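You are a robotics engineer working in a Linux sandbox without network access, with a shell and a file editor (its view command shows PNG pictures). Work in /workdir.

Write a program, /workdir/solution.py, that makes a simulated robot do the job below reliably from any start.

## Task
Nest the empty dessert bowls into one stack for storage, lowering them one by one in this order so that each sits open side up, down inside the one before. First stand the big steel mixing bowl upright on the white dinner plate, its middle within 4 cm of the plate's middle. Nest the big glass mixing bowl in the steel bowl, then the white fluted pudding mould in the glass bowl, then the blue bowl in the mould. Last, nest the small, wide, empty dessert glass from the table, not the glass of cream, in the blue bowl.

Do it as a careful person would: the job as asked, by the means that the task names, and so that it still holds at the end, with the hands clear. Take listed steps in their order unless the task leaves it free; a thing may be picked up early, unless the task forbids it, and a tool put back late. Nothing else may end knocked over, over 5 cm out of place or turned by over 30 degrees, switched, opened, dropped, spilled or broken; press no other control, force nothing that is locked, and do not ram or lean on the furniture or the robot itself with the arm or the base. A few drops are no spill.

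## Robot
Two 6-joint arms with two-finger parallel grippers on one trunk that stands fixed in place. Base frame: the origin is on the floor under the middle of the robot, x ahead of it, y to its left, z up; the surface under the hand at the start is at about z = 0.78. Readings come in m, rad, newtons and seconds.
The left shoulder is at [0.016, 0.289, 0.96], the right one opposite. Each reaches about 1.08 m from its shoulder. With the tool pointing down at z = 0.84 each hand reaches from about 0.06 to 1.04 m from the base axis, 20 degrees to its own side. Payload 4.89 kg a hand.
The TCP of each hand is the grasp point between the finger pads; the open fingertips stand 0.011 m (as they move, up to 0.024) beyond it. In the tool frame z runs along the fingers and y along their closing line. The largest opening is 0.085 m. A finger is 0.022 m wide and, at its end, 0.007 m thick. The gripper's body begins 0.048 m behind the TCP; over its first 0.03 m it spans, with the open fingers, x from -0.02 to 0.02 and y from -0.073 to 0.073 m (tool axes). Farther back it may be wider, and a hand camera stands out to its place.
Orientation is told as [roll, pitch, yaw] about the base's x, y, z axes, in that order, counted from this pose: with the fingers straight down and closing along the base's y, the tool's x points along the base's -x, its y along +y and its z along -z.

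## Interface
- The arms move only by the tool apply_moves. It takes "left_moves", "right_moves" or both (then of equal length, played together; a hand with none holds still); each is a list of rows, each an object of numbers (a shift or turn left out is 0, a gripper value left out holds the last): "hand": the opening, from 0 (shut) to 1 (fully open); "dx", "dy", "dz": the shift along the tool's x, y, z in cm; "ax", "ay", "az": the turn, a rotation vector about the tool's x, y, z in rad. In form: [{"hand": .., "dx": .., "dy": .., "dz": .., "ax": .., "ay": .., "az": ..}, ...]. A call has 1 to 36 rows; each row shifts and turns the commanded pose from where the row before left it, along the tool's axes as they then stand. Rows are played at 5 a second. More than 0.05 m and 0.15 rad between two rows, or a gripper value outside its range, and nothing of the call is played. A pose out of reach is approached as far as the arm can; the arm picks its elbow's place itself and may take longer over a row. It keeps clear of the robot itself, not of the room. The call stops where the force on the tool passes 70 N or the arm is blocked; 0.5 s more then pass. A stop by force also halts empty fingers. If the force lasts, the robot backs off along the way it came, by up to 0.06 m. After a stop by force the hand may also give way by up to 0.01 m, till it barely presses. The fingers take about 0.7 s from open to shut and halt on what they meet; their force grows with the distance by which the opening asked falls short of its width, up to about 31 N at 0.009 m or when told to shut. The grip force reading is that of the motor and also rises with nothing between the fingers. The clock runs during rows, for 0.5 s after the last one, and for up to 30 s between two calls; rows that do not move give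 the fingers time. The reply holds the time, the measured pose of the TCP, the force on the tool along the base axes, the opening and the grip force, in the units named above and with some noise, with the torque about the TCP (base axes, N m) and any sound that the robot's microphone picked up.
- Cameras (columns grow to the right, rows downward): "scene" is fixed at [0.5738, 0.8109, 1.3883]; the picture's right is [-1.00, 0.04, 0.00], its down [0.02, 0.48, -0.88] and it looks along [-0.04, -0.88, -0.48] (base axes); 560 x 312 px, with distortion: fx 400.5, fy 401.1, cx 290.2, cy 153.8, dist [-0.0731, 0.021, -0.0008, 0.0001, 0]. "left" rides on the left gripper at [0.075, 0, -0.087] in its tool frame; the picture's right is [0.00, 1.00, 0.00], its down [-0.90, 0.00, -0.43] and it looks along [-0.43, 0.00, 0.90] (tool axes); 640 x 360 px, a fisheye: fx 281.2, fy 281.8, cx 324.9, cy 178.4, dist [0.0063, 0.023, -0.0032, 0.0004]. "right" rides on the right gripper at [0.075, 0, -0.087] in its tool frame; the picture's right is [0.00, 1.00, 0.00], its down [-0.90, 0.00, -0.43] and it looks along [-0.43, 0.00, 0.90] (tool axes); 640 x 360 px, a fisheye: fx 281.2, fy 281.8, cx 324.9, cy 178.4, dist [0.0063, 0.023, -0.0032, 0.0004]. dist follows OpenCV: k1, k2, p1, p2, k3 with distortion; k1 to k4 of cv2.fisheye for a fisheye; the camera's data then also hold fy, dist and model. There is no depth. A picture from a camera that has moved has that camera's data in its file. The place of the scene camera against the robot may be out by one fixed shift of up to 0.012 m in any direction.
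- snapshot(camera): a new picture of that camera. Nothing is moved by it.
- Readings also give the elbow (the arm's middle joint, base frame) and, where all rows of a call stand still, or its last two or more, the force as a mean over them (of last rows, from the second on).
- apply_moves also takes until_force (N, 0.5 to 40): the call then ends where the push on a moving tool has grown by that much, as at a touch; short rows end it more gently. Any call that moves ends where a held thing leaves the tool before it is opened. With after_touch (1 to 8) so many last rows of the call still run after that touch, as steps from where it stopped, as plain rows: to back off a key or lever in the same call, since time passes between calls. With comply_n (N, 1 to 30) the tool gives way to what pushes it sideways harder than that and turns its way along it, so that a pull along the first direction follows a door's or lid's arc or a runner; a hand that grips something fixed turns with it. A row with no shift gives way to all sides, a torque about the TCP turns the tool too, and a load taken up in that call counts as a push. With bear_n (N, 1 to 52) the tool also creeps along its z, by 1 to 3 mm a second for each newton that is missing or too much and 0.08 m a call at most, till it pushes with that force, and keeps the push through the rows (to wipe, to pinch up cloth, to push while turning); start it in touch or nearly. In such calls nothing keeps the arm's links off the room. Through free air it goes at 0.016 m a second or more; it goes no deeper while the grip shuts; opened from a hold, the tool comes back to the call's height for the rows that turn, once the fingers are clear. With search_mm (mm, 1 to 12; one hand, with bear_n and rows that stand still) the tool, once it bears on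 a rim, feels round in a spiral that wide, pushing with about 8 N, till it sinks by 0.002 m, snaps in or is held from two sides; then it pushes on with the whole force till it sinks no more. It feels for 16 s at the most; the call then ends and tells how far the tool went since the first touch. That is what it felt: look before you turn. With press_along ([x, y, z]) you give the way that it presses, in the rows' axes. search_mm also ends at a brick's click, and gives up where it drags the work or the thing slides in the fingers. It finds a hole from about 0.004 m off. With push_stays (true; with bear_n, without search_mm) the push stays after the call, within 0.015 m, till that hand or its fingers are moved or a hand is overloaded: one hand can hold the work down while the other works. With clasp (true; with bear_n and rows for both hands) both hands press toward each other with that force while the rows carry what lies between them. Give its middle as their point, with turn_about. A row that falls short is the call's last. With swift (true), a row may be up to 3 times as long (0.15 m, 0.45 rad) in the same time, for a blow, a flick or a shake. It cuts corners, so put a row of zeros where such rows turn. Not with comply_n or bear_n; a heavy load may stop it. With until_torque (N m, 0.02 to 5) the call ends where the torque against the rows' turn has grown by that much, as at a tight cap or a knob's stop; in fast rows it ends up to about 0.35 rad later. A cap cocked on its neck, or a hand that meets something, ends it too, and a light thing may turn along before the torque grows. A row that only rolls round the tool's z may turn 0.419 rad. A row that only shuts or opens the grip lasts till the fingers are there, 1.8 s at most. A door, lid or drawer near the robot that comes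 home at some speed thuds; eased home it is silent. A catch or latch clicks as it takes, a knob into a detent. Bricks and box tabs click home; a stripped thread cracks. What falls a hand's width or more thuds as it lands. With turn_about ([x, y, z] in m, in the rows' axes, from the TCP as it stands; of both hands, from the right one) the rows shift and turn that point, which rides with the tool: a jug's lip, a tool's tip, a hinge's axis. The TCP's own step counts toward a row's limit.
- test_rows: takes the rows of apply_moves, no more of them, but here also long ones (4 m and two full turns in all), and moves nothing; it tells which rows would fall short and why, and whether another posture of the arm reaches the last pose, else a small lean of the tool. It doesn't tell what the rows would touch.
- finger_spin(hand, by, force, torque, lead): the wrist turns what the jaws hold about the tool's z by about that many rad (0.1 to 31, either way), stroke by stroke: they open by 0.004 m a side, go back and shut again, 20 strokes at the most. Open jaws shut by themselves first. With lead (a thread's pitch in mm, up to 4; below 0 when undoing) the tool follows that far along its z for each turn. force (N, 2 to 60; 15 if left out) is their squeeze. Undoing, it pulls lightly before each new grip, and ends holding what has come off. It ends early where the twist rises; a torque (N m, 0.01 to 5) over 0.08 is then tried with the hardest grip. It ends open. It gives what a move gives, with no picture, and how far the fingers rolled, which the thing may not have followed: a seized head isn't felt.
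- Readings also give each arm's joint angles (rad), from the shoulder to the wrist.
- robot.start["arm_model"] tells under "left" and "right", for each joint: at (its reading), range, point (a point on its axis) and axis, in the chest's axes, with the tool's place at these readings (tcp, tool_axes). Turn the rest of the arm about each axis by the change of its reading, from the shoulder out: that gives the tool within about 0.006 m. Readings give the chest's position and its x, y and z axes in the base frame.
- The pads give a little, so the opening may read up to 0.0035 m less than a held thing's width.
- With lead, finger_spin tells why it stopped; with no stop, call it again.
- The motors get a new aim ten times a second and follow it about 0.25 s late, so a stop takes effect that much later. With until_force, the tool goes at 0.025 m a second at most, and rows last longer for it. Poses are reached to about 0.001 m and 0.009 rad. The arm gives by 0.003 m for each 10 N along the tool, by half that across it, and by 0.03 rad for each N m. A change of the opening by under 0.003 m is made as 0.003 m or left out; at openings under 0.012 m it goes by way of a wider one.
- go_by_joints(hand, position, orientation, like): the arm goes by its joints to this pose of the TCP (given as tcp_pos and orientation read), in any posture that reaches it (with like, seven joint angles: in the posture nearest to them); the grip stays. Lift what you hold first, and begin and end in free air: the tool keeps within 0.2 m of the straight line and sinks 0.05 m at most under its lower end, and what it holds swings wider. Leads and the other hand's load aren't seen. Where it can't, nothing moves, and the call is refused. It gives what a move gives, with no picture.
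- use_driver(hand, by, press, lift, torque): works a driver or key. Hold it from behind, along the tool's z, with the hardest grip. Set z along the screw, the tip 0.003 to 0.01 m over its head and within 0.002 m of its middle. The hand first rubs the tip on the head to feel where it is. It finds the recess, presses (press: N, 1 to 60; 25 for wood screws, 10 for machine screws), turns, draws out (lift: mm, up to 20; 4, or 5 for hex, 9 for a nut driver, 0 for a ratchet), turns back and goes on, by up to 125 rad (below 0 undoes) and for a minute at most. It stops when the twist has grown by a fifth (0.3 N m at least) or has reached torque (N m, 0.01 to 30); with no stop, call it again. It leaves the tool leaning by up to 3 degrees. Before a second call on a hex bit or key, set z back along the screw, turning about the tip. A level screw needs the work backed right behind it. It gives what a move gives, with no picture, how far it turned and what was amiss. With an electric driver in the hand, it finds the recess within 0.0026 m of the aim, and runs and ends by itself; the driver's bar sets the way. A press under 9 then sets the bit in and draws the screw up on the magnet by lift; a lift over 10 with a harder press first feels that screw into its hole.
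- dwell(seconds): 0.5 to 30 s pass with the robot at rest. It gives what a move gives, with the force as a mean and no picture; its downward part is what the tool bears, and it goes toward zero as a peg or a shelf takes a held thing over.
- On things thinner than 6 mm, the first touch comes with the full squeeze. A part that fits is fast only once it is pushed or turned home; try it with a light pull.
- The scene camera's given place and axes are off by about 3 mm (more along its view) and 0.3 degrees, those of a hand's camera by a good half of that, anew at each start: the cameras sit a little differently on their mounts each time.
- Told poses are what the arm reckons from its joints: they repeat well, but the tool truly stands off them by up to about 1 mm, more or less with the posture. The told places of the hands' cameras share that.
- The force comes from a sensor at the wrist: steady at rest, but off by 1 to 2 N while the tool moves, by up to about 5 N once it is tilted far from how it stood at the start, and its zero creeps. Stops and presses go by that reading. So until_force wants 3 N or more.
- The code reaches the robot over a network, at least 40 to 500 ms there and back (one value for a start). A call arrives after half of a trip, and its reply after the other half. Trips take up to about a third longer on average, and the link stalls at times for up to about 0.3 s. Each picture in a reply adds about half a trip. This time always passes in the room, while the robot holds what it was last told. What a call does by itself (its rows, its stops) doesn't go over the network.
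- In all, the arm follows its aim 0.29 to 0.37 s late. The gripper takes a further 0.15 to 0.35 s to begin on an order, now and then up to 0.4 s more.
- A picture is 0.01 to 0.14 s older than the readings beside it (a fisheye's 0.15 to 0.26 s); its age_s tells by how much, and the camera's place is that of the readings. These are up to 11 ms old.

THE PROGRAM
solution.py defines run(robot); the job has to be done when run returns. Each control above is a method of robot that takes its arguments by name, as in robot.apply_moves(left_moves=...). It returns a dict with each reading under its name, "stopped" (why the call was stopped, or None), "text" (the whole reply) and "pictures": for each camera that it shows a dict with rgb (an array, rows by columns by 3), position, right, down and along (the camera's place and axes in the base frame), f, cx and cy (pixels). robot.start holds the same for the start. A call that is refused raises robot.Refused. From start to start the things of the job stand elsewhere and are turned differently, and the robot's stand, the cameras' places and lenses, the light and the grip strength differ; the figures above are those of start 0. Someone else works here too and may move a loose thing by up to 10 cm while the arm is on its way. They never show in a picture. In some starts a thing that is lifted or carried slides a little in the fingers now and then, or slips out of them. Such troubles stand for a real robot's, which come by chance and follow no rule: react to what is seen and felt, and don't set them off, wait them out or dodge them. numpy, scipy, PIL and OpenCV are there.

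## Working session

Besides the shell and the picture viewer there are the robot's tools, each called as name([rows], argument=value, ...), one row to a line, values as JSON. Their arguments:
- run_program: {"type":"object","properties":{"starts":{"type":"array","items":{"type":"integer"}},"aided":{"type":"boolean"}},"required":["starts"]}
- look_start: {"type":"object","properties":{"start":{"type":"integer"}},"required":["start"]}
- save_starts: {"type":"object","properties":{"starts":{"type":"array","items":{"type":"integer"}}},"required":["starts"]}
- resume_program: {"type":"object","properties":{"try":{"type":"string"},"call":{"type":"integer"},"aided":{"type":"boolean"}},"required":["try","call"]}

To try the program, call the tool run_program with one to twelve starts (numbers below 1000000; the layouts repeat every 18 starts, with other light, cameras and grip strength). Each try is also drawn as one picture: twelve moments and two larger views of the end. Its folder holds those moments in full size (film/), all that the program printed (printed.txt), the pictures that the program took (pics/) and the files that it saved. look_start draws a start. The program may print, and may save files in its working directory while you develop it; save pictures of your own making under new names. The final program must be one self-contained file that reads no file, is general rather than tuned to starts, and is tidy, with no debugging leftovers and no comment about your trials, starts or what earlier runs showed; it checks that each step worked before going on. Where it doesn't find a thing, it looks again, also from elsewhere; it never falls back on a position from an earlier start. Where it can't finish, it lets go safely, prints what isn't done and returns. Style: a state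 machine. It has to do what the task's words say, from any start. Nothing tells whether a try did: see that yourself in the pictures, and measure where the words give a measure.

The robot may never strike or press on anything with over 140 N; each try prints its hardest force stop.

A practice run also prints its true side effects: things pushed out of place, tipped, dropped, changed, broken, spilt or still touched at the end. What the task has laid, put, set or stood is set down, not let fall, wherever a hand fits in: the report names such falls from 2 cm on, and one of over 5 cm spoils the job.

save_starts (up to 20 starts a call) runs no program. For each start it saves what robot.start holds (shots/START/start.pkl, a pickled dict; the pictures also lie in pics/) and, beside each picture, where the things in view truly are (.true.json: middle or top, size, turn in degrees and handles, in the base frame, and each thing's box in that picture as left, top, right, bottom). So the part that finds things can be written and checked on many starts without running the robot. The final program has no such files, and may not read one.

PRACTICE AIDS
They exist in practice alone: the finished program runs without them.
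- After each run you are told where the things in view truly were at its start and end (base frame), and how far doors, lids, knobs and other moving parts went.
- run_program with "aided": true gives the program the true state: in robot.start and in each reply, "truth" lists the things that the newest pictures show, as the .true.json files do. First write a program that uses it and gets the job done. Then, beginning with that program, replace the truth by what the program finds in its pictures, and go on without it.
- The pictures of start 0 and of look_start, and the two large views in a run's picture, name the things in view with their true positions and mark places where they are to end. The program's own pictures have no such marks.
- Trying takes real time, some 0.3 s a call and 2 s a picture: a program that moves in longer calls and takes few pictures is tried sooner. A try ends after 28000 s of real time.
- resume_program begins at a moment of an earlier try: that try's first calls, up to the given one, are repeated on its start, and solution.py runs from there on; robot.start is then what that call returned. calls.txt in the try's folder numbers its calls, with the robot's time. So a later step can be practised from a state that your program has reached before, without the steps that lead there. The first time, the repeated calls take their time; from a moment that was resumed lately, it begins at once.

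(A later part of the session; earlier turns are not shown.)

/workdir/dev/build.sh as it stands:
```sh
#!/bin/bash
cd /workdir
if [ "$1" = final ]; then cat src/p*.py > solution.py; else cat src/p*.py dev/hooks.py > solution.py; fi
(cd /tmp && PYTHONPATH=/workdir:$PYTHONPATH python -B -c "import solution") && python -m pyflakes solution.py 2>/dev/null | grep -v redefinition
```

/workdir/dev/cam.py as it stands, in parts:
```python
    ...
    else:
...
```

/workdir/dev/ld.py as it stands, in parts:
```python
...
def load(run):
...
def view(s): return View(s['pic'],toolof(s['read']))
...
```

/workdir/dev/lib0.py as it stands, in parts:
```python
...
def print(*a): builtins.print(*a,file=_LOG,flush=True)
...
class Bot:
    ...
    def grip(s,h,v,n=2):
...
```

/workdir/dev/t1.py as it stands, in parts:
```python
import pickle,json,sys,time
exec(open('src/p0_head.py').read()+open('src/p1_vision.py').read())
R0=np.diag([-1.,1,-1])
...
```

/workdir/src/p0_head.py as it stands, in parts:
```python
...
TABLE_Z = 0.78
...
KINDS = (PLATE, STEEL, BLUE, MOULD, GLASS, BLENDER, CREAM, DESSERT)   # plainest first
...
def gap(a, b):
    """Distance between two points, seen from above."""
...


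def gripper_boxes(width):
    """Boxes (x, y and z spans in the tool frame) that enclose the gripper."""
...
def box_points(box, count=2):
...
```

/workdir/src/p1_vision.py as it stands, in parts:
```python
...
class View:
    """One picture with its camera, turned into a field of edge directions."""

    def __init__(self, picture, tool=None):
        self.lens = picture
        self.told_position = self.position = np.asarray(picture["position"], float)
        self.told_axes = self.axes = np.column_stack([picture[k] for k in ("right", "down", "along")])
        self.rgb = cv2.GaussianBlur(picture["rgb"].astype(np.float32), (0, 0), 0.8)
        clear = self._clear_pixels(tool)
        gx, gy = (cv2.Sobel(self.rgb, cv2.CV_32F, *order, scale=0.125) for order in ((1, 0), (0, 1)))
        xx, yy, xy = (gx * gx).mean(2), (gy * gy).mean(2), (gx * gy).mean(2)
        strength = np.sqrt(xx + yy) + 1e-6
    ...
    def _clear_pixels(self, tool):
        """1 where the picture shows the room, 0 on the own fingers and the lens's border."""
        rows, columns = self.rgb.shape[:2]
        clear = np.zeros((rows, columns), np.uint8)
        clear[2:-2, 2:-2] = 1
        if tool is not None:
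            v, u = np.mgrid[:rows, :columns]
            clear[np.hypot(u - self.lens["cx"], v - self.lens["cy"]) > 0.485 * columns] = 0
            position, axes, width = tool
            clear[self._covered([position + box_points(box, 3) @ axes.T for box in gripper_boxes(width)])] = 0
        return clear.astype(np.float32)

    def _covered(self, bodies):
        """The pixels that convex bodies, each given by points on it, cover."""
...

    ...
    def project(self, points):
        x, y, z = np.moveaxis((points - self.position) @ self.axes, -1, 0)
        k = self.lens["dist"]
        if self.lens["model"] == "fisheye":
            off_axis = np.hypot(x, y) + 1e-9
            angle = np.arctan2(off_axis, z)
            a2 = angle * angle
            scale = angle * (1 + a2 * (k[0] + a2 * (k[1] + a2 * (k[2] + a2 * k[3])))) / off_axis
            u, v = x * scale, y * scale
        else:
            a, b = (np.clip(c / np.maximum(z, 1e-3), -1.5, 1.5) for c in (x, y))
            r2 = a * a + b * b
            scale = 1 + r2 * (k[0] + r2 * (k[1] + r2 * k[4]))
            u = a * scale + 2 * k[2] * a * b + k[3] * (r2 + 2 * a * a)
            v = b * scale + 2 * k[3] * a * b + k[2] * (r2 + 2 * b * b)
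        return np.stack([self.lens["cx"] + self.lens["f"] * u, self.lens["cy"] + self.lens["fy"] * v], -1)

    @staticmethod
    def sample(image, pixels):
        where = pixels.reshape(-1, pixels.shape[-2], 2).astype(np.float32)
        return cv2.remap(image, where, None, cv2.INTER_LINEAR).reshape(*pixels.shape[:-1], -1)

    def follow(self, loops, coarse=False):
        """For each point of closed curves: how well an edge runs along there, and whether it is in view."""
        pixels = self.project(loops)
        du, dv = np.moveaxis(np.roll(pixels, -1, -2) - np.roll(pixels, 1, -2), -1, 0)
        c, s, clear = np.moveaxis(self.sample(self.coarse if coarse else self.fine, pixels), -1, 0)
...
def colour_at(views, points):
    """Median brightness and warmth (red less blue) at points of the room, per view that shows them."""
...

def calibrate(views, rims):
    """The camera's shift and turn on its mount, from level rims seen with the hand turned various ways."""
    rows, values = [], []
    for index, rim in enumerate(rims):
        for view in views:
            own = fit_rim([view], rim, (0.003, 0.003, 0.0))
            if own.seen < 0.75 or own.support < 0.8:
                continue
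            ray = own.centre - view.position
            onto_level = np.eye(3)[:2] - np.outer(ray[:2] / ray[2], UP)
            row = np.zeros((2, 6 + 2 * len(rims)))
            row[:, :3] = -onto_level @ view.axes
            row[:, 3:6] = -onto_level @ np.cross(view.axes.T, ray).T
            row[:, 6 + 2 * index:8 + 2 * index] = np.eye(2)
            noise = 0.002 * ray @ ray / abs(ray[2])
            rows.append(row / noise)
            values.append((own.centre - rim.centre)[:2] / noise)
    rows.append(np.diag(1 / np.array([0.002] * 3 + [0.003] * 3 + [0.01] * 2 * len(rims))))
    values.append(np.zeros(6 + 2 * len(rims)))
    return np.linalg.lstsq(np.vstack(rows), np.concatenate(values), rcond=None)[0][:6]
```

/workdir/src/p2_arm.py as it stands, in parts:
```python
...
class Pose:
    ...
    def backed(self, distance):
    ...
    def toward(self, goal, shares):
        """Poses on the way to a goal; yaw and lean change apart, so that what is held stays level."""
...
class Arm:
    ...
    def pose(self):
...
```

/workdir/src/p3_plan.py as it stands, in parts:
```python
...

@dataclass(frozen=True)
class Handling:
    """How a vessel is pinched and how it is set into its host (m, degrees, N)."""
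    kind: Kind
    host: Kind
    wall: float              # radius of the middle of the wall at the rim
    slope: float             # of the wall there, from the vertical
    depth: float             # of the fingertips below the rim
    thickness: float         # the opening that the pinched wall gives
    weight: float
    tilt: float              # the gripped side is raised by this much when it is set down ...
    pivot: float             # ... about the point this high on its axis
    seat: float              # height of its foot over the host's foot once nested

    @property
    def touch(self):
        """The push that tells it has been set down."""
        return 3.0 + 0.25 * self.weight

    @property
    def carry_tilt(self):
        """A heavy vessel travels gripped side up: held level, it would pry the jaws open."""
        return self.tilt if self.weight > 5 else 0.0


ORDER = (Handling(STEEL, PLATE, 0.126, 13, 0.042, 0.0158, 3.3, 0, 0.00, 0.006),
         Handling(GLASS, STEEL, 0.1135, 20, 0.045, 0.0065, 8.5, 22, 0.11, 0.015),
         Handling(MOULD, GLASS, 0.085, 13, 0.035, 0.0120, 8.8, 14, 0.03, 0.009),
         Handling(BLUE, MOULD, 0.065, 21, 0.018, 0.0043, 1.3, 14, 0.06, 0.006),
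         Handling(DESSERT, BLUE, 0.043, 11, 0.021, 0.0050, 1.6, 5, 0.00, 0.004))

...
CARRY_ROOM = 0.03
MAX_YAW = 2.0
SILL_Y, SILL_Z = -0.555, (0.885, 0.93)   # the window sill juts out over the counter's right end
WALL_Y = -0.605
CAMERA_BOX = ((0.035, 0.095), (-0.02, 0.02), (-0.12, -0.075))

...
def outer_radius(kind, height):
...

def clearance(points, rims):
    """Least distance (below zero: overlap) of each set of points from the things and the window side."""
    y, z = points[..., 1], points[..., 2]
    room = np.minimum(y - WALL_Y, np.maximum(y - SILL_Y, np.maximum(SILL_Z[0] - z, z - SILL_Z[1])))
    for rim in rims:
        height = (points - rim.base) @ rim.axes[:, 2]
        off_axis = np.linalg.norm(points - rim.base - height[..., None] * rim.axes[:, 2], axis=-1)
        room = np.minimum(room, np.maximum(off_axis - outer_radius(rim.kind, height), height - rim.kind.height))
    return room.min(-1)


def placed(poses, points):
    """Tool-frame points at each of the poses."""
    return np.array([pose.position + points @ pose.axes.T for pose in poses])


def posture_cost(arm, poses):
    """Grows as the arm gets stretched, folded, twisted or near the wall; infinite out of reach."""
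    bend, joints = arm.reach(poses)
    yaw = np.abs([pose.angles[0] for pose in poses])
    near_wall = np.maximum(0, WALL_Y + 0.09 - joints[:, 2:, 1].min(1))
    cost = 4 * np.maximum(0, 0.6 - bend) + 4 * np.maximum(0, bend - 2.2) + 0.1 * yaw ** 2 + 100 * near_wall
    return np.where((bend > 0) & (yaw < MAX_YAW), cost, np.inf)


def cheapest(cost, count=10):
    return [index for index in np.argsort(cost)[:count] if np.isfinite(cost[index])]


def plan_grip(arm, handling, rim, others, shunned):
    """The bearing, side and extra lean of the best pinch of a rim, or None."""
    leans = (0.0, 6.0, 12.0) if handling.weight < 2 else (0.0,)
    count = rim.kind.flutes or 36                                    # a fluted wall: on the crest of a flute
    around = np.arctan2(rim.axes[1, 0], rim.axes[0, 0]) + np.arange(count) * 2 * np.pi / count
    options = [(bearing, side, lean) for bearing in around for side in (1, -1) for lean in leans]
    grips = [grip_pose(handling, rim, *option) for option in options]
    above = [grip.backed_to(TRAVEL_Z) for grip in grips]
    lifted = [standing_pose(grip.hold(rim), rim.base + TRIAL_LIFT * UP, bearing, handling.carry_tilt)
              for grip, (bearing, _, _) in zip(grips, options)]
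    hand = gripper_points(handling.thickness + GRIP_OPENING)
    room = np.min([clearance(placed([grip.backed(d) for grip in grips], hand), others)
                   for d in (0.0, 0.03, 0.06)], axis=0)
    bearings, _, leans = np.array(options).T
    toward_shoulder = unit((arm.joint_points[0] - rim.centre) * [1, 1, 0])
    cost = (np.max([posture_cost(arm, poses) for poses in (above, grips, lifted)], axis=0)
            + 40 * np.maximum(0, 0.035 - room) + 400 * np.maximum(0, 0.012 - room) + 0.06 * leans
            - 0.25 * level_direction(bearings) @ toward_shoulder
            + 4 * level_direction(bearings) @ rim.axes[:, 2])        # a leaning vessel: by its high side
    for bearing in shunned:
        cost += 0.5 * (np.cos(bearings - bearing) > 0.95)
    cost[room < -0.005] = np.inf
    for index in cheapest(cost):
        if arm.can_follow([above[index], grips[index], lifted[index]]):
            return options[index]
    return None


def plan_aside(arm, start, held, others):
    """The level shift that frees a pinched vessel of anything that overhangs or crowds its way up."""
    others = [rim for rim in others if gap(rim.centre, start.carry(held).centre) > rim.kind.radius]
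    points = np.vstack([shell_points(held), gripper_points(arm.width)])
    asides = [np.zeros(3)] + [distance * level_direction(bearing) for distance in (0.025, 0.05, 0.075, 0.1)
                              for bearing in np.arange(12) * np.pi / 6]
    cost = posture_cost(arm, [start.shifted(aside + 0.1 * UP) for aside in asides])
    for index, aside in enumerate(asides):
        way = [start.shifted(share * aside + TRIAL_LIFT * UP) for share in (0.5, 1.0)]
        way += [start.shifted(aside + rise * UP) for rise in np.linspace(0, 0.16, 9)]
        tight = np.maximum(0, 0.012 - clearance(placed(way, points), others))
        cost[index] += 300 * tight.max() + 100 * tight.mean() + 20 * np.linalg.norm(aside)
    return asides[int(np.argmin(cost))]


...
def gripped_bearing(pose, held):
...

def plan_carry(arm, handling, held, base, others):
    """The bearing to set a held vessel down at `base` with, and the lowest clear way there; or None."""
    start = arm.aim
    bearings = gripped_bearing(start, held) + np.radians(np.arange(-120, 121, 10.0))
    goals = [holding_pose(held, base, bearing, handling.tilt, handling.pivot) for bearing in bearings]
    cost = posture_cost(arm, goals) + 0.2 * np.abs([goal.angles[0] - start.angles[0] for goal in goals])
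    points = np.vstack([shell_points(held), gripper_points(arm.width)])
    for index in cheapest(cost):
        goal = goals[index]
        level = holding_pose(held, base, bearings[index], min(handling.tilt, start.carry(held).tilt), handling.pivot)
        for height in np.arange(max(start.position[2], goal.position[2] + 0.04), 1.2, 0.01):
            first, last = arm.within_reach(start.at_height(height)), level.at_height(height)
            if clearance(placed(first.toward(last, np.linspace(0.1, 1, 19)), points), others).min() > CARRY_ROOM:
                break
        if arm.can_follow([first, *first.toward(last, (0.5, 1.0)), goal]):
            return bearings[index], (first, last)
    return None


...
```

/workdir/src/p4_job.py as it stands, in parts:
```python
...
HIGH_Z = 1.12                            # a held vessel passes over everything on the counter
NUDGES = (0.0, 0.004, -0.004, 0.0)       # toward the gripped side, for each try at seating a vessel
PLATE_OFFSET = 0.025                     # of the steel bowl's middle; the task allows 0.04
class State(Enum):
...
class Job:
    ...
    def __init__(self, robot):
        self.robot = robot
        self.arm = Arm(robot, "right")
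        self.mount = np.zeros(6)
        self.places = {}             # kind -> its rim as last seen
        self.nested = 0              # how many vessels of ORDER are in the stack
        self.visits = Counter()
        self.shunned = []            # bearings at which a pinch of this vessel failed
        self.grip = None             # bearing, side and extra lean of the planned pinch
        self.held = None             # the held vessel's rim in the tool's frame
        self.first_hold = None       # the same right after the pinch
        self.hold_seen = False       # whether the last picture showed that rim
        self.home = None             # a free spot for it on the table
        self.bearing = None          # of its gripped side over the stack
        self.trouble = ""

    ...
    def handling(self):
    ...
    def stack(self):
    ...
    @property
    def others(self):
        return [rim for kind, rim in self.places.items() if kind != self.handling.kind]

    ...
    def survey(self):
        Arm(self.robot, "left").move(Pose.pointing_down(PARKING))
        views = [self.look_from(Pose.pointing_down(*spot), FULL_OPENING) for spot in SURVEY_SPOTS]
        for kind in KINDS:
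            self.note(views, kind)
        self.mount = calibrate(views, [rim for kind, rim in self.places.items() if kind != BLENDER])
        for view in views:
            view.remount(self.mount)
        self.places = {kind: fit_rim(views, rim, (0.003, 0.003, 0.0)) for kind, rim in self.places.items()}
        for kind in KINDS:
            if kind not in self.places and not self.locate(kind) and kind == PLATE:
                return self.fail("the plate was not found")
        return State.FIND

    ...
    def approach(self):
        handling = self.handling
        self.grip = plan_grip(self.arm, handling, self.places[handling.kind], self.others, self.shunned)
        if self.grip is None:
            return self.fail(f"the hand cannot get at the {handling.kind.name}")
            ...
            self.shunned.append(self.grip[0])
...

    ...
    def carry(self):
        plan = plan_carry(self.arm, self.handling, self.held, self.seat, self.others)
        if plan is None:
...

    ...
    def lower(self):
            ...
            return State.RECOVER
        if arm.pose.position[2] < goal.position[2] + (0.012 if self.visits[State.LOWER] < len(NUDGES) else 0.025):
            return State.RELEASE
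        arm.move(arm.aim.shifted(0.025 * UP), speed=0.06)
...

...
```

```bash
cd /workdir && awk '/== ALIGN fluted/{p=1} /== FIND blue/{p=0} p' runs/015_start9/log.txt | cut -c1-130; awk '/== ALIGN blue/{p=1} /== FIND desse/{p=0} p' runs/015_start15/log.txt | cut -c1-130;  awk '/== ALIGN glass/{p=1} /== FIND flu/{p=0} p' runs/015_start15/log.txt | cut -c1-130
```

```text
== ALIGN fluted 
    fit_ #31 fluted  [452 -126 1038] tilt 14.4 sup 0.93 seen 0.58 | err [-0.9 -1.2 0.5] true tilt 15
    fit_ #31 steel m [462 -120 912] tilt 0.5 sup 0.90 seen 0.26 | err [-0.1 0.7 0.3] true tilt 0
  108 t222.0 [519 -74 940] [1 -1 -51] F[0.2 -0.3 -8.4] w11.6 g23 
== LOWER fluted 
    fit_ #32 fluted  [454 -126 929] tilt 14.3 sup 0.93 seen 0.58 | err [-1.0 -0.9 0.4] true tilt 14
    fit_ #32 steel m [463 -120 912] tilt 0.5 sup 0.89 seen 0.33 | err [0.8 0.5 0.3] true tilt 0
  110 t223.8 [519 -74 940] [1 -1 -51] F[0.1 -0.3 -8.6] w11.6 g24 
  111 t226.2 [519 -74 914] [1 -1 -51] F[0.2 -0.4 -9.0] w11.6 g23 row 9 (right hand): TOUCH by as much as was asked; the commanded 
  112 t228.4 [519 -74 940] [1 -1 -51] F[0.1 -0.1 -9.2] w11.6 g23 
== LOWER fluted 
    fit_ #33 fluted  [455 -127 929] tilt 14.0 sup 0.95 seen 0.58 | err [-0.6 -0.8 -0.0] true tilt 14
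    fit_ #33 steel m [463 -120 912] tilt 0.5 sup 0.89 seen 0.33 | err [0.8 0.4 0.3] true tilt 0
  114 t230.4 [521 -73 940] [1 -1 -50] F[0.2 -0.4 -9.1] w11.6 g23 
  115 t232.8 [522 -73 914] [1 -1 -50] F[0.2 -0.1 -8.5] w11.6 g23 row 9 (right hand): TOUCH by as much as was asked; the commanded 
  116 t235.0 [521 -73 939] [1 -1 -50] F[0.1 -0.4 -9.1] w11.6 g23 
== LOWER fluted 
    fit_ #34 fluted  [457 -126 928] tilt 14.0 sup 0.95 seen 0.58 | err [-0.2 -0.4 0.3] true tilt 14
    fit_ #34 steel m [463 -120 912] tilt 0.5 sup 0.89 seen 0.32 | err [1.0 0.4 0.3] true tilt 0
  118 t236.8 [514 -77 939] [1 -1 -51] F[0.4 0.0 -8.8] w11.6 g23 
  119 t239.1 [514 -77 915] [1 -1 -51] F[0.6 -0.5 -9.0] w11.6 g23 row 8 (right hand): TOUCH by as much as was asked; the commanded 
  120 t241.3 [514 -78 941] [1 -1 -51] F[0.4 -0.4 -9.0] w11.6 g23 
== LOWER fluted 
    fit_ #35 fluted  [450 -130 929] tilt 14.3 sup 0.95 seen 0.58 | err [-0.6 -0.6 0.7] true tilt 14
    fit_ #35 steel m [463 -120 912] tilt 0.5 sup 0.91 seen 0.32 | err [0.8 0.8 0.3] true tilt 0
  122 t243.1 [517 -75 940] [1 -1 -51] F[0.3 -0.5 -9.0] w11.6 g23 
  123 t245.5 [517 -74 915] [1 -1 -51] F[0.4 -0.4 -8.4] w11.6 g23 row 9 (right hand): TOUCH by as much as was asked; the commanded 
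== RELEASE fluted 
  124 t247.3 [518 -75 915] [1 -1 -51] F[2.1 1.4 -1.9] w18.0 g1 
  125 t249.1 [513 -78 915] [1 -1 -51] F[2.9 1.7 -1.3] w31.2 g1 
  126 t251.8 [511 -79 962] [1 -1 -51] F[0.6 -0.3 -0.8] w30.4 g0 
== INSPECT fluted 
  127 t253.9 [510 -79 1030] [1 -1 -51] F[0.4 -0.3 -0.7] w30.4 g0 
  128 t256.9 [462 51 1067] [-0 0 0] F[0.1 -0.4 -0.6] w85.2 g0 
  130 t260.4 [463 -290 1068] [-0 0 0] F[0.3 0.1 -0.4] w85.2 g0 
    fit_ #37 steel m [462 -119 912] tilt 0.5 sup 0.98 seen 0.89 | err [-0.8 1.4 0.3] true tilt 0
    fit_ #37 fluted  [459 -120 905] tilt 9.4 sup 0.72 seen 1.00 | err [5.5 2.3 15.5] true tilt 2
    fit_ #37 fluted  [461 -119 892] tilt 2.7 sup 0.99 seen 1.00 | err [-0.3 -0.1 1.7] true tilt 2
== ALIGN blue bo
    fit_ #36 blue bo [521 -171 1009] tilt 1.3 sup 0.95 seen 0.59 | err [1.3 0.5 -2.0] true tilt 3
    fit_ #36 steel m [520 -173 911] tilt 0.5 sup 0.92 seen 0.34 | err [0.2 -1.3 -0.3] true tilt 0
  120 t227.8 [488 -228 940] [5 1 -30] F[0.5 0.4 -0.1] w3.5 g34 
== LOWER blue bo
    fit_ #37 blue bo [520 -173 917] tilt 15.4 sup 0.95 seen 0.58 | err [0.6 -0.5 -1.2] true tilt 16
    fit_ #37 steel m [520 -173 911] tilt 0.5 sup 0.94 seen 0.45 | err [0.3 -1.8 -0.3] true tilt 0
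  122 t229.5 [488 -228 940] [6 1 -30] F[0.3 0.6 0.2] w3.5 g34 
  123 t231.9 [488 -228 913] [6 1 -30] F[0.2 1.1 0.5] w3.5 g33 row 9 (right hand): TOUCH by as much as was asked; the commanded pos
  124 t234.0 [488 -228 938] [6 1 -30] F[0.3 0.7 -0.2] w3.5 g33 
== LOWER blue bo
    fit_ #38 blue bo [520 -172 916] tilt 14.2 sup 0.95 seen 0.58 | err [1.0 0.3 -1.3] true tilt 15
    fit_ #38 steel m [520 -173 911] tilt 0.5 sup 0.89 seen 0.45 | err [-0.1 -1.5 -0.3] true tilt 0
  126 t235.7 [486 -231 938] [6 1 -31] F[0.4 1.0 -0.4] w3.5 g33 
  127 t238.0 [486 -231 917] [6 1 -31] F[-0.2 0.9 0.0] w3.5 g34 row 7 (right hand): TOUCH by as much as was asked; the commanded po
  128 t240.1 [486 -231 943] [6 1 -31] F[0.5 1.1 -0.2] w3.5 g34 
== LOWER blue bo
    fit_ #39 blue bo [518 -176 921] tilt 14.3 sup 0.95 seen 0.58 | err [1.1 0.4 -0.5] true tilt 15
    fit_ #39 steel m [520 -173 911] tilt 0.5 sup 0.90 seen 0.46 | err [-0.1 -1.8 -0.3] true tilt 0
  130 t241.8 [490 -224 943] [6 1 -31] F[-0.4 0.9 -0.7] w3.5 g34 
  131 t244.6 [490 -224 903] [6 1 -31] F[0.3 1.5 -0.6] w3.5 g33 row 11 (right hand): TOUCH by as much as was asked; the commanded p
== RELEASE blue bo
  132 t246.4 [492 -222 903] [7 1 -31] F[4.3 4.4 1.3] w12.5 g0 
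  133 t248.3 [494 -218 904] [7 1 -31] F[2.8 3.2 0.6] w24.3 g0 
  134 t250.6 [492 -222 933] [7 1 -31] F[-0.1 0.7 0.5] w24.3 g0 
== INSPECT blue bo
  135 t252.8 [487 -232 1030] [7 1 -31] F[0.5 1.0 0.4] w24.3 g0 
  136 t255.5 [520 -2 1068] [0 -0 -0] F[-0.2 0.5 -0.1] w85.1 g0 
  138 t258.9 [520 -342 1068] [0 -0 -1] F[-0.2 0.8 0.0] w85.1 g0 
    fit_ #41 steel m [519 -174 911] tilt 0.5 sup 0.98 seen 0.89 | err [0.0 -1.0 -0.3] true tilt 0
    fit_ #41 blue bo [521 -175 881] tilt 6.4 sup 0.93 seen 1.00 | err [-0.8 -4.3 5.5] true tilt 4
    fit_ #41 blue bo [521 -175 877] tilt 3.9 sup 0.96 seen 1.00 | err [0.4 -2.0 1.1] true tilt 4
== ALIGN glass m
    fit_ #16 glass m [517 -171 1054] tilt 18.8 sup 0.93 seen 0.38 | err [2.1 -1.3 -3.0] true tilt 19
    fit_ #16 steel m [520 -173 911] tilt 0.5 sup 0.92 seen 0.83 | err [0.6 -0.7 -0.3] true tilt 0
  52 t101.7 [431 -104 968] [6 0 51] F[0.1 0.7 -7.6] w4.8 g36 
== LOWER glass m
    fit_ #17 glass m [517 -170 942] tilt 22.1 sup 0.93 seen 0.38 | err [2.0 -1.5 -3.1] true tilt 22
    fit_ #17 steel m [520 -175 911] tilt 0.5 sup 0.91 seen 0.29 | err [0.4 -2.2 -0.3] true tilt 0
  54 t103.3 [430 -104 969] [6 1 51] F[0.3 1.6 -7.9] w4.8 g36 
  55 t106.2 [431 -105 929] [6 1 51] F[0.7 0.7 -6.7] w4.5 g36 row 11 (right hand): TOUCH by as much as was asked; the commanded pos
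== RELEASE glass m
  56 t107.9 [431 -104 930] [6 1 51] F[0.0 0.1 5.6] w12.8 g0 
  57 t109.6 [435 -108 930] [6 1 51] F[0.3 1.4 6.0] w25.3 g0 
  58 t112.3 [440 -112 984] [6 1 51] F[0.1 1.1 -0.7] w25.0 g0 
== INSPECT glass m
  59 t114.3 [444 -114 1029] [6 1 51] F[0.1 0.8 0.3] w25.0 g0 
  60 t117.2 [520 -6 1068] [1 0 -0] F[0.3 0.8 0.2] w85.1 g0 
  62 t120.5 [518 -346 1064] [1 0 -0] F[-0.1 1.7 0.7] w85.1 g0 
    fit_ #19 steel m [519 -173 911] tilt 0.5 sup 0.98 seen 0.88 | err [0.8 -1.5 -0.3] true tilt 0
    fit_ #19 glass m [519 -175 907] tilt 14.0 sup 0.84 seen 0.91 | err [-4.4 -0.3 6.4] true tilt 10
    fit_ #19 glass m [520 -173 902] tilt 6.7 sup 0.90 seen 0.90 | err [3.9 -0.5 -0.5] true tilt 10
== LEVEL glass m
  64 t125.0 [425 -116 970] [1 -0 57] F[0.1 1.4 1.1] w0.0 g30 
  65 t129.7 [426 -114 930] [1 -0 57] F[-2.2 2.1 3.4] w0.0 g31 
  66 t131.8 [427 -114 949] [1 -0 57] F[0.1 1.7 -0.4] w0.0 g30 
== INSPECT glass m
  67 t133.7 [427 -115 1030] [1 -0 57] F[-0.4 0.6 -0.4] w0.0 g31 
  68 t136.9 [519 -4 1068] [0 0 -0] F[0.1 1.0 0.5] w85.1 g0 
  70 t140.2 [518 -344 1065] [0 0 -0] F[0.4 1.5 0.6] w85.1 g0 
    fit_ #21 steel m [519 -173 911] tilt 0.5 sup 0.98 seen 0.88 | err [-0.1 -1.4 -0.3] true tilt 0
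    fit_ #21 glass m [518 -175 908] tilt 7.9 sup 0.82 seen 0.90 | err [-6.7 -2.2 7.1] true tilt 3
    fit_ #21 glass m [521 -176 903] tilt 2.9 sup 0.94 seen 0.89 | err [1.5 -3.7 1.4] true tilt 3
```

```bash
cd /workdir && cat > dev/t7.py <<'EOF'
exec(open('/workdir/dev/ld.py').read())
runs=sorted(glob.glob('runs/01[0123]_*'))
Y=np.arange(-0.45,-0.80,-0.005)
for run in runs:
    S=load(run)[:4]; V=[view(s) for s in S]
    T={}
    for s in S: T.update(s['truth'])
    prof=[]
    for y in Y:
        pts=np.stack(np.broadcast_arrays(np.linspace(0.45,1.0,40),y,TABLE_Z),-1)
        c=colour_at(V,pts)/np.array([v.wood for v in V])
        prof.append(np.nanmax(c[:,1]) if np.isfinite(c[:,1]).any() else np.nan)
    prof=np.array(prof)
    print(run[5:].ljust(12),T['dinner plate']['centre'][:2],T.get('blender base',{}).get('centre'),''.join('?' if np.isnan(p) else str(int(np.clip(p*8,0,9))) for p in prof), round(Y[np.nonzero(prof>0.6)[0][-1]],3))
EOF
python dev/t7.py 2>&1 | grep -v Warn
```

```text
010_start0   [0.52, -0.12] [0.845, 0.059, 0.857] 6666666667778888999743222222233333232333333333333333322111110000000000 -0.55
011_start8   [0.52, -0.12] [0.845, 0.059, 0.857] 6666777777788999999753222222222333222222222222222222221111100000000000 -0.55
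012_start12  [0.52, -0.17] [0.845, 0.009, 0.857] 6666666666674444566677788899986321111111111111111111122222222222211111 -0.6
012_start5   [0.57, -0.12] [0.895, 0.059, 0.857] 6666666667788888888764333333333333333333333333333333333322222110000000 -0.55
012_start6   [0.57, -0.17] [0.895, 0.009, 0.857] 6666666676774555666778888889975322222222222222222222222222222222222221 -0.6
012_start7   [0.52, -0.17] [0.845, 0.009, 0.857] 6666666666666555566677888888986443333333333333333333333333333333333332 -0.605
013_start1   [0.57, -0.17] [0.895, 0.009, 0.857] 6666666666766445566778889999996433222222222222222222222222222222222221 -0.6
013_start10  [0.47, -0.12] [0.795, 0.059, 0.857] 7777777777888899999854433334444443333333333333333333333222222100000000 -0.55
013_start11  [0.52, -0.12] [0.845, 0.059, 0.857] 6766666667778888999975444444444433333334444444444444333332222210000000 -0.555
013_start13  [0.52, -0.17] [0.845, 0.009, 0.857] 6666666667777455566678888999874322222222222222222222333333333333322222 -0.595
013_start14  [0.52, -0.12] [0.845, 0.059, 0.857] 7666677777888888899854443333333333333333333333333333333222222210000000 -0.55
013_start15  [0.52, -0.17] [0.845, 0.009, 0.857] 6666666666666344455667788889996321111222222222222222222222222222222211 -0.6
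013_start16  [0.52, -0.17] [0.845, 0.009, 0.857] 6677777777775556666777788888877655444444444444444444444444444444444443 -0.615
013_start17  [0.405, -0.132] [0.795, 0.009, 0.857] 6666677777777555666778888888863211111111111111122222222222222222211111 -0.595
013_start2   [0.47, -0.17] [0.795, 0.009, 0.857] 7667777777777455566677788888887643222222222222222222222222222222222222 -0.605
013_start3   [0.57, -0.12] [0.895, 0.059, 0.857] 6666666666778888999753222222222222222233223333333333322211111000000000 -0.55
013_start4   [0.52, -0.12] [0.845, 0.059, 0.857] 6666667767788889999853222111111111222222222222222222222111111000000000 -0.55
013_start9   [0.47, -0.12] [0.795, 0.059, 0.857] 6666677778899999999973221111111111111111111111111111111100000000000000 -0.55
```

```bash
cd /workdir && cat dev/room.py | head -40; python - <<'EOF'
exec(open('/workdir/dev/ld.py').read())
ims=[]
for run,e in (('runs/013_start4',-0.55),('runs/013_start13',-0.60)):
    S=load(run)
    row=[]
    for i in (0,3):
        v=view(S[i]); im=S[i]['pic']['rgb'][:,:,::-1].copy()
        for y,z,col in ((e,0.78,(0,255,0)),(e-0.005,0.885,(0,0,255)),(e-0.005,0.93,(255,0,0))):
            for p in v.project(np.stack(np.broadcast_arrays(np.linspace(0.2,1.2,40),y,z),-1)): cv2.circle(im,(int(p[0]),int(p[1])),1,col,-1)
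        row.append(im)
    ims.append(np.hstack(row))
cv2.imwrite('pics/t7.png',np.vstack(ims))
EOF
```

```text
import pickle,sys; sys.path.insert(0,'dev')
from cam import *
from scipy.optimize import least_squares
def tri(obs):
    f=lambda P:np.concatenate([project(p,P)-uv for p,uv in obs]); r=least_squares(f,[0.7,-0.5,0.8]); return np.round(r.x,3),np.round(np.abs(r.fun).max(),1)
L=lambda n:pickle.load(open(f'runs/002_start6/{n}.pkl','rb'))['pic']
S=pickle.load(open('shots/6/start.pkl','rb'))['pictures']
print('sill near corner',tri([(L('mould_top'),(108,96)),(S['right'],(121,49)),(S['scene'],(311,94))]))
print('sill far corner',tri([(L('mould_side'),(262,211)),(S['scene'],(108,101))]))
print('table near-right',tri([(L('mould_top'),(205,86)),(S['right'],(182,25))]))
print('table far-right',tri([(L('glass_top'),(246,264)),(L('mould_side'),(276,174))]))
print('socket',tri([(L('glass_top'),(613,280)),(L('blue_side'),(476,252)),(L('mould_side'),(485,214))]))
print('shelf',tri([(L('dess_side'),(344,336)),(L('mould_side'),(566,334))]))
out=[]
for s,c in [(6,'right'),(14,'right'),(9,'left')]:
    pic=pickle.load(open(f'shots/{s}/start.pkl','rb'))['pictures'][c]
    y,x=np.meshgrid(0.5-np.arange(520)*.0025,1.3-np.arange(440)*.0025)
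    im=sample(pic,np.dstack([x,y,0*x+.78]))[:,:,::-1].copy()
    for i in range(0,440,40):
        for j in range(0,520,40): cv2.circle(im,(j,i),3 if (i,j)==(120,200) else 1,(0,0,255),-1)
    out.append(im)
cv2.imwrite('/tmp/m.png',np.hstack(out))
```

View /workdir/pics/t7.png

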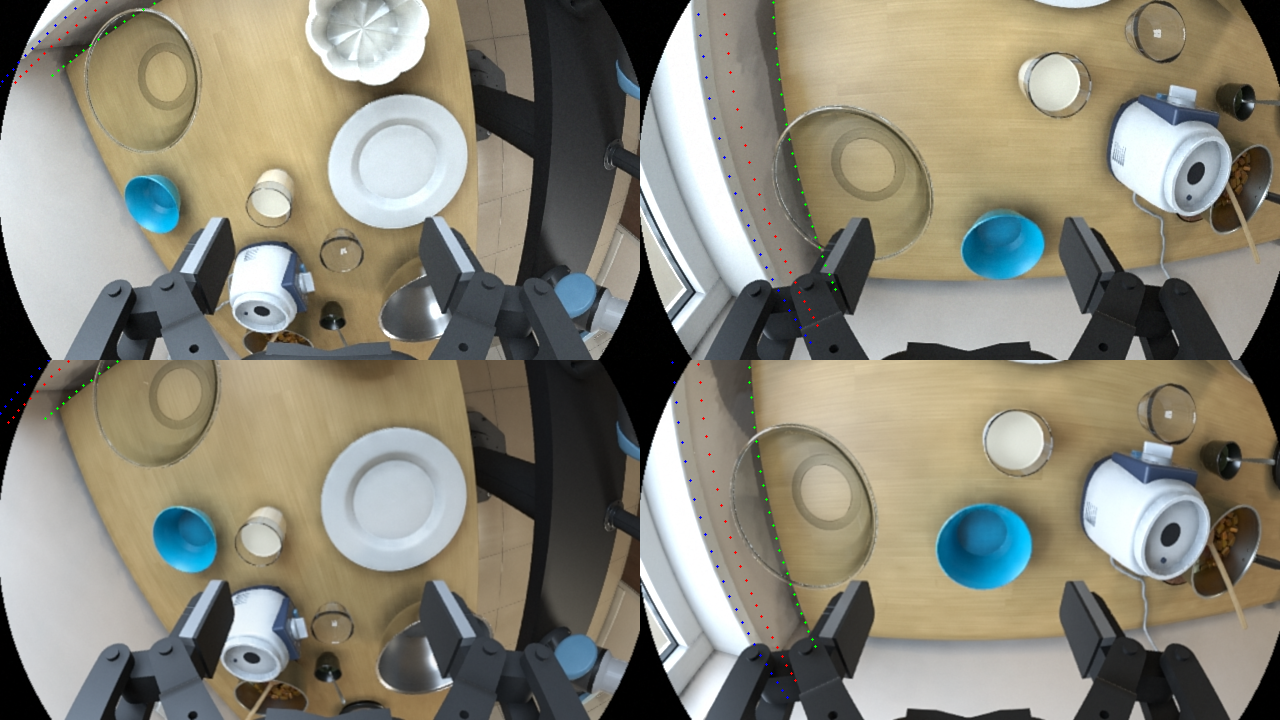

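```bash
cd /workdir && cat > dev/t7.py <<'EOF'
exec(open('/workdir/dev/ld.py').read())
runs=sorted(glob.glob('runs/01[0123]_*'))
def counter_end(views, line, outward):
    wood = np.array([view.wood[1] for view in views])
    steps = np.arange(0.0, 0.4, 0.005)
    warmth = np.array([colour_at(views, line + step * outward)[:, 1] / wood for step in steps])
    return steps[(warmth > 0.8).any(1)].max(initial=0.0), np.where(np.isnan(warmth),-1,warmth).max(1)
for run in runs:
    S=load(run)[:4]; V=[view(s) for s in S]
    T={}
    for s in S: T.update(s['truth'])
    b=T['blender base']['centre']
    r,_=counter_end(V,np.linspace((0.45,-0.4,TABLE_Z),(0.95,-0.4,TABLE_Z),40),np.array([0,-1.,0]))
    f,prof=counter_end(V,np.linspace((0.9,-0.45,TABLE_Z),(0.9,-0.05,TABLE_Z),40),np.array([1.,0,0]))
    print(run[5:].ljust(12),round(-0.4-r-b[1],3),round(0.9+f-b[0],3),round(0.9+f,3),''.join('?' if p<0 else str(int(np.clip(p*8,0,9))) for p in prof))
EOF
python dev/t7.py 2>&1 | grep -v Warn
```

```text
010_start0   -0.604 0.295 1.14 76666666666666666666666666666677777777777778888863??????????????????????????????
011_start8   -0.604 0.295 1.14 777777777777777777777777777777777777776777788887641?????????00000???????????????
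012_start12  -0.604 0.3 1.145 6665555555555556777777777777777777778777777788888730????????????????????????????
012_start5   -0.604 0.295 1.19 77777777777777777667666666666666666667777777777788888888887520000001111111111111
012_start6   -0.604 0.295 1.19 7777777777777777777777777777777776676777777766666667777777630??????0000000000000
012_start7   -0.609 0.295 1.14 76666666666666666666777777777777777777777777788875310000011111111111111111111111
013_start1   -0.609 0.3 1.195 66666666666666666666655556666666667778777777777777777888888630??????000000000000
013_start10  -0.604 0.295 1.09 66666666777667777777777777777777888888641000011111111111111111111111111111111111
013_start11  -0.609 0.295 1.14 7777777777777777766777666666666777777777777777777530??00000000000000000000000000
013_start13  -0.604 0.295 1.14 6665666656655666677777777777777777777777777788887630???0000000000000000000000000
013_start14  -0.604 0.295 1.14 77666676666666666666777777777777777877777788888875311111111111211222222222222222
013_start15  -0.609 0.295 1.14 77666666666666666666666556666667744466666666677764??????????????????????????????
013_start16  -0.609 0.3 1.145 66666666666666666777777777777777777777777777778777532222222222233222222222222222
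013_start17  -0.604 0.295 1.09 5556666677777777788888888887777788888763???????000000000000000000000000000000000
013_start2   -0.609 0.305 1.1 6666666777777777777777777778787778888888641?000000000000000000111111111111110000
013_start3   -0.604 0.295 1.19 6666666666665556555555555556666666666666677777777777777888630???????????????????
013_start4   -0.604 0.295 1.14 777777777777677777677666666676777777777677777888751???????0000000000000000000000
013_start9   -0.609 0.295 1.09 65555555555555555555566666666666677787751???????????????????????????????????????
```

```bash
cd /workdir && python - <<'EOF'
v=open('src/p1_vision.py').read()
v=v.replace('''def calibrate(views, rims):''','''def counter_end(views, ends, outward):
    """How far a line on the counter, given by its ends, can move outward before the wood stops."""
    line, steps = np.linspace(*ends, 40), np.arange(0.0, 0.4, 0.005)
    warmth = np.array([colour_at(views, line + step * np.array(outward))[:, 1] for step in steps])
    return steps[(warmth > 0.8 * np.array([view.wood[1] for view in views])).any(1)].max(initial=0.0)


def calibrate(views, rims):''')
old=v[v.index('        k = self.lens["dist"]'):v.index('    @staticmethod\n    def sample')]
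v=v.replace(old,'''        k = self.lens["dist"]
        off_axis = np.hypot(x, y) + 1e-9
        angle = np.arctan2(off_axis, z)
        a2 = angle * angle
        scale = angle * (1 + a2 * (k[0] + a2 * (k[1] + a2 * (k[2] + a2 * k[3])))) / off_axis
        return np.stack([self.lens["cx"] + self.lens["f"] * scale * x,
                         self.lens["cy"] + self.lens["fy"] * scale * y], -1)

''')
v=v.replace('''    """One picture with its camera, turned into a field of edge directions."""

    def __init__(self, picture, tool=None):''','''    """One picture of a hand's fisheye camera, turned into a field of edge directions."""

    def __init__(self, picture, tool):''')
old=v[v.index("        if tool is not None:"):v.index("        return clear.astype")]
v=v.replace(old,'''        v, u = np.mgrid[:rows, :columns]
        clear[np.hypot(u - self.lens["cx"], v - self.lens["cy"]) > 0.485 * columns] = 0
        position, axes, width = tool
        clear[self._covered([position + box_points(box, 3) @ axes.T for box in gripper_boxes(width)])] = 0
''')
open('src/p1_vision.py','w').write(v)

p=open('src/p3_plan.py').read()
p=p.replace('''SILL_Y, SILL_Z = -0.555, (0.885, 0.93)   # the window sill juts out over the counter's right end
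WALL_Y = -0.605
''','''SILL_Z = (0.885, 0.93)       # the window sill juts out as far as the counter's right edge ...
SILL_DEPTH = 0.055           # ... from a wall this far beyond it
''')
old=p[p.index("def clearance(points, rims):"):p.index("def placed(")]
p=p.replace(old,'''@dataclass
class Room:
    """What the hand must keep clear of: standing things, the window side and the back wall."""
    rims: list
    right_edge: float        # y of the counter's right end
    back_edge: float         # x of its far end

    def clearance(self, points):
        """Least distance (below zero: overlap) of each set of points from all of it."""
        x, y, z = np.moveaxis(points, -1, 0)
        sill = np.maximum(y - self.right_edge, np.maximum(SILL_Z[0] - z, z - SILL_Z[1]))
        free = np.minimum(sill, np.minimum(y - self.right_edge + SILL_DEPTH, self.back_edge - x))
        for rim in self.rims:
            height = (points - rim.base) @ rim.axes[:, 2]
            off_axis = np.linalg.norm(points - rim.base - height[..., None] * rim.axes[:, 2], axis=-1)
            free = np.minimum(free, np.maximum(off_axis - outer_radius(rim.kind, height), height - rim.kind.height))
        return free.min(-1)


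''')
p=p.replace("def posture_cost(arm, poses):","def posture_cost(arm, poses, room):").replace("WALL_Y + 0.09 - joints","room.right_edge - SILL_DEPTH + 0.09 - joints")
p=p.replace("def plan_grip(arm, handling, rim, others, shunned):","def plan_grip(arm, handling, rim, room, shunned):")
p=p.replace('''    room = np.min([clearance(placed([grip.backed(d) for grip in grips], hand), others)
                   for d in (0.0, 0.03, 0.06)], axis=0)''','''    free = np.min([room.clearance(placed([grip.backed(d) for grip in grips], hand)) for d in (0.0, 0.03, 0.06)], axis=0)''')
p=p.replace("posture_cost(arm, poses) for","posture_cost(arm, poses, room) for").replace("0.035 - room)","0.035 - free)").replace("0.012 - room)","0.012 - free)").replace("cost[room < -0.005]","cost[free < -0.005]")
p=p.replace("def plan_aside(arm, start, held, others):","def plan_aside(arm, start, held, room):")
p=p.replace("    others = [rim for rim in others if gap(rim.centre, start.carry(held).centre) > rim.kind.radius]\n","    room = replace(room, rims=[rim for rim in room.rims if gap(rim.centre, start.carry(held).centre) > rim.kind.radius])\n")
p=p.replace("for aside in asides])\n    for index","for aside in asides], room)\n    for index").replace("0.012 - clearance(placed(way, points), others))","0.012 - room.clearance(placed(way, points)))")
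p=p.replace("def plan_carry(arm, handling, held, base, others):","def plan_carry(arm, handling, held, host, base, room):")
p=p.replace('''    bearings = gripped_bearing(start, held) + np.radians(np.arange(-120, 121, 10.0))
''','''    bearings = roomy_bearings(host)
''')
p=p.replace("cost = posture_cost(arm, goals) +","cost = posture_cost(arm, goals, room) +")
p=p.replace("if clearance(placed(first.toward(last, np.linspace(0.1, 1, 19)), points), others).min() > CARRY_ROOM:","if room.clearance(placed(first.toward(last, np.linspace(0.1, 1, 19)), points)).min() > CARRY_ROOM:")
p=p.replace('''    count = rim.kind.flutes or 36                                    # a fluted wall: on the crest of a flute
    around = np.arctan2(rim.axes[1, 0], rim.axes[0, 0]) + np.arange(count) * 2 * np.pi / count
    options = [(bearing, side, lean) for bearing in around for side in (1, -1) for lean in leans]
''','''    options = [(bearing, side, lean) for bearing in roomy_bearings(rim) for side in (1, -1) for lean in leans]
''')
p=p.replace('''def cheapest(''','''def roomy_bearings(rim):
    """Directions from a rim's centre in which a finger fits well: on a fluted wall, the crests."""
    count = rim.kind.flutes or 36
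    return np.arctan2(rim.axes[1, 0], rim.axes[0, 0]) + np.arange(count) * 2 * np.pi / count


def cheapest(''')
p=p.replace('''    seat: float              # height of its foot over the host's foot once nested
''','''    seat: float              # height of its foot over the host's foot once nested
    slack: float             # tilted, it may touch down this much higher
''')
for a,b in (("0, 0.00, 0.006)","0, 0.00, 0.006, 0.012)"),("22, 0.11, 0.015)","22, 0.11, 0.015, 0.012)"),("14, 0.03, 0.009)","14, 0.03, 0.009, 0.020)"),("14, 0.06, 0.006)","14, 0.06, 0.006, 0.011)"),("5, 0.00, 0.004)","5, 0.00, 0.004, 0.012)")):
    assert a in p; p=p.replace(a,b)
open('src/p3_plan.py','w').write(p)

j=open('src/p4_job.py').read()
j=j.replace('''    def others(self):
        return [rim for kind, rim in self.places.items() if kind != self.handling.kind]''','''    def room(self):
        return Room([rim for kind, rim in self.places.items() if kind != self.handling.kind], *self.counter)''')
j=j.replace("self.held, self.seat, self.others)","self.held, self.places[self.handling.host], self.seat, self.room)").replace("self.others","self.room")
j=j.replace('''        self.nested = 0  ''','''        self.counter = None          # its right and its far edge
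        self.nested = 0  ''')
j=j.replace('''        for kind in KINDS:
            if kind not in self.places and''','''        self.counter = (-0.4 - counter_end(views, ((0.45, -0.4, TABLE_Z), (0.95, -0.4, TABLE_Z)), (0, -1, 0)),
                        0.9 + counter_end(views, ((0.9, -0.45, TABLE_Z), (0.9, -0.05, TABLE_Z)), (1, 0, 0)))
        for kind in KINDS:
            if kind not in self.places and''')
j=j.replace("NUDGES = (0.0, 0.004, -0.004, 0.0)  ","NUDGES = (0.0, -0.004, 0.004, -0.002)")
j=j.replace('''        if arm.pose.position[2] < goal.position[2] + (0.012 if self.visits[State.LOWER] < len(NUDGES) else 0.025):
''','''        slack = self.handling.slack + (0.013 if self.visits[State.LOWER] >= len(NUDGES) else 0.0)
        if arm.pose.position[2] < goal.position[2] + slack:
''')
open('src/p4_job.py','w').write(j)
EOF
dev/build.sh; grep -n "def plan_carry" -A22 src/p3_plan.py
```

```text
184:def plan_carry(arm, handling, held, host, base, room):
185-    """The bearing to set a held vessel down at `base` with, and the lowest clear way there; or None."""
186-    start = arm.aim
187-    bearings = roomy_bearings(host)
188-    goals = [holding_pose(held, base, bearing, handling.tilt, handling.pivot) for bearing in bearings]
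189-    cost = posture_cost(arm, goals, room) + 0.2 * np.abs([goal.angles[0] - start.angles[0] for goal in goals])
190-    points = np.vstack([shell_points(held), gripper_points(arm.width)])
191-    for index in cheapest(cost):
192-        goal = goals[index]
193-        level = holding_pose(held, base, bearings[index], min(handling.tilt, start.carry(held).tilt), handling.pivot)
194-        for height in np.arange(max(start.position[2], goal.position[2] + 0.04), 1.2, 0.01):
195-            first, last = arm.within_reach(start.at_height(height)), level.at_height(height)
196-            if room.clearance(placed(first.toward(last, np.linspace(0.1, 1, 19)), points)).min() > CARRY_ROOM:
197-                break
198-        if arm.can_follow([first, *first.toward(last, (0.5, 1.0)), goal]):
199-            return bearings[index], (first, last)
200-    return None
201-
202-
203-def viewpoint(target, yaw, height, sideways=0.0):
204-    """The upright tool pose from which the hand camera, `height` above a target, has it in clear view."""
205-    offset = (0.075 - 0.3 * height) * level_direction(yaw) + sideways * level_direction(yaw + np.pi / 2)
206-    return Pose.pointing_down(target + offset + (height - 0.087) * UP, yaw)
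```

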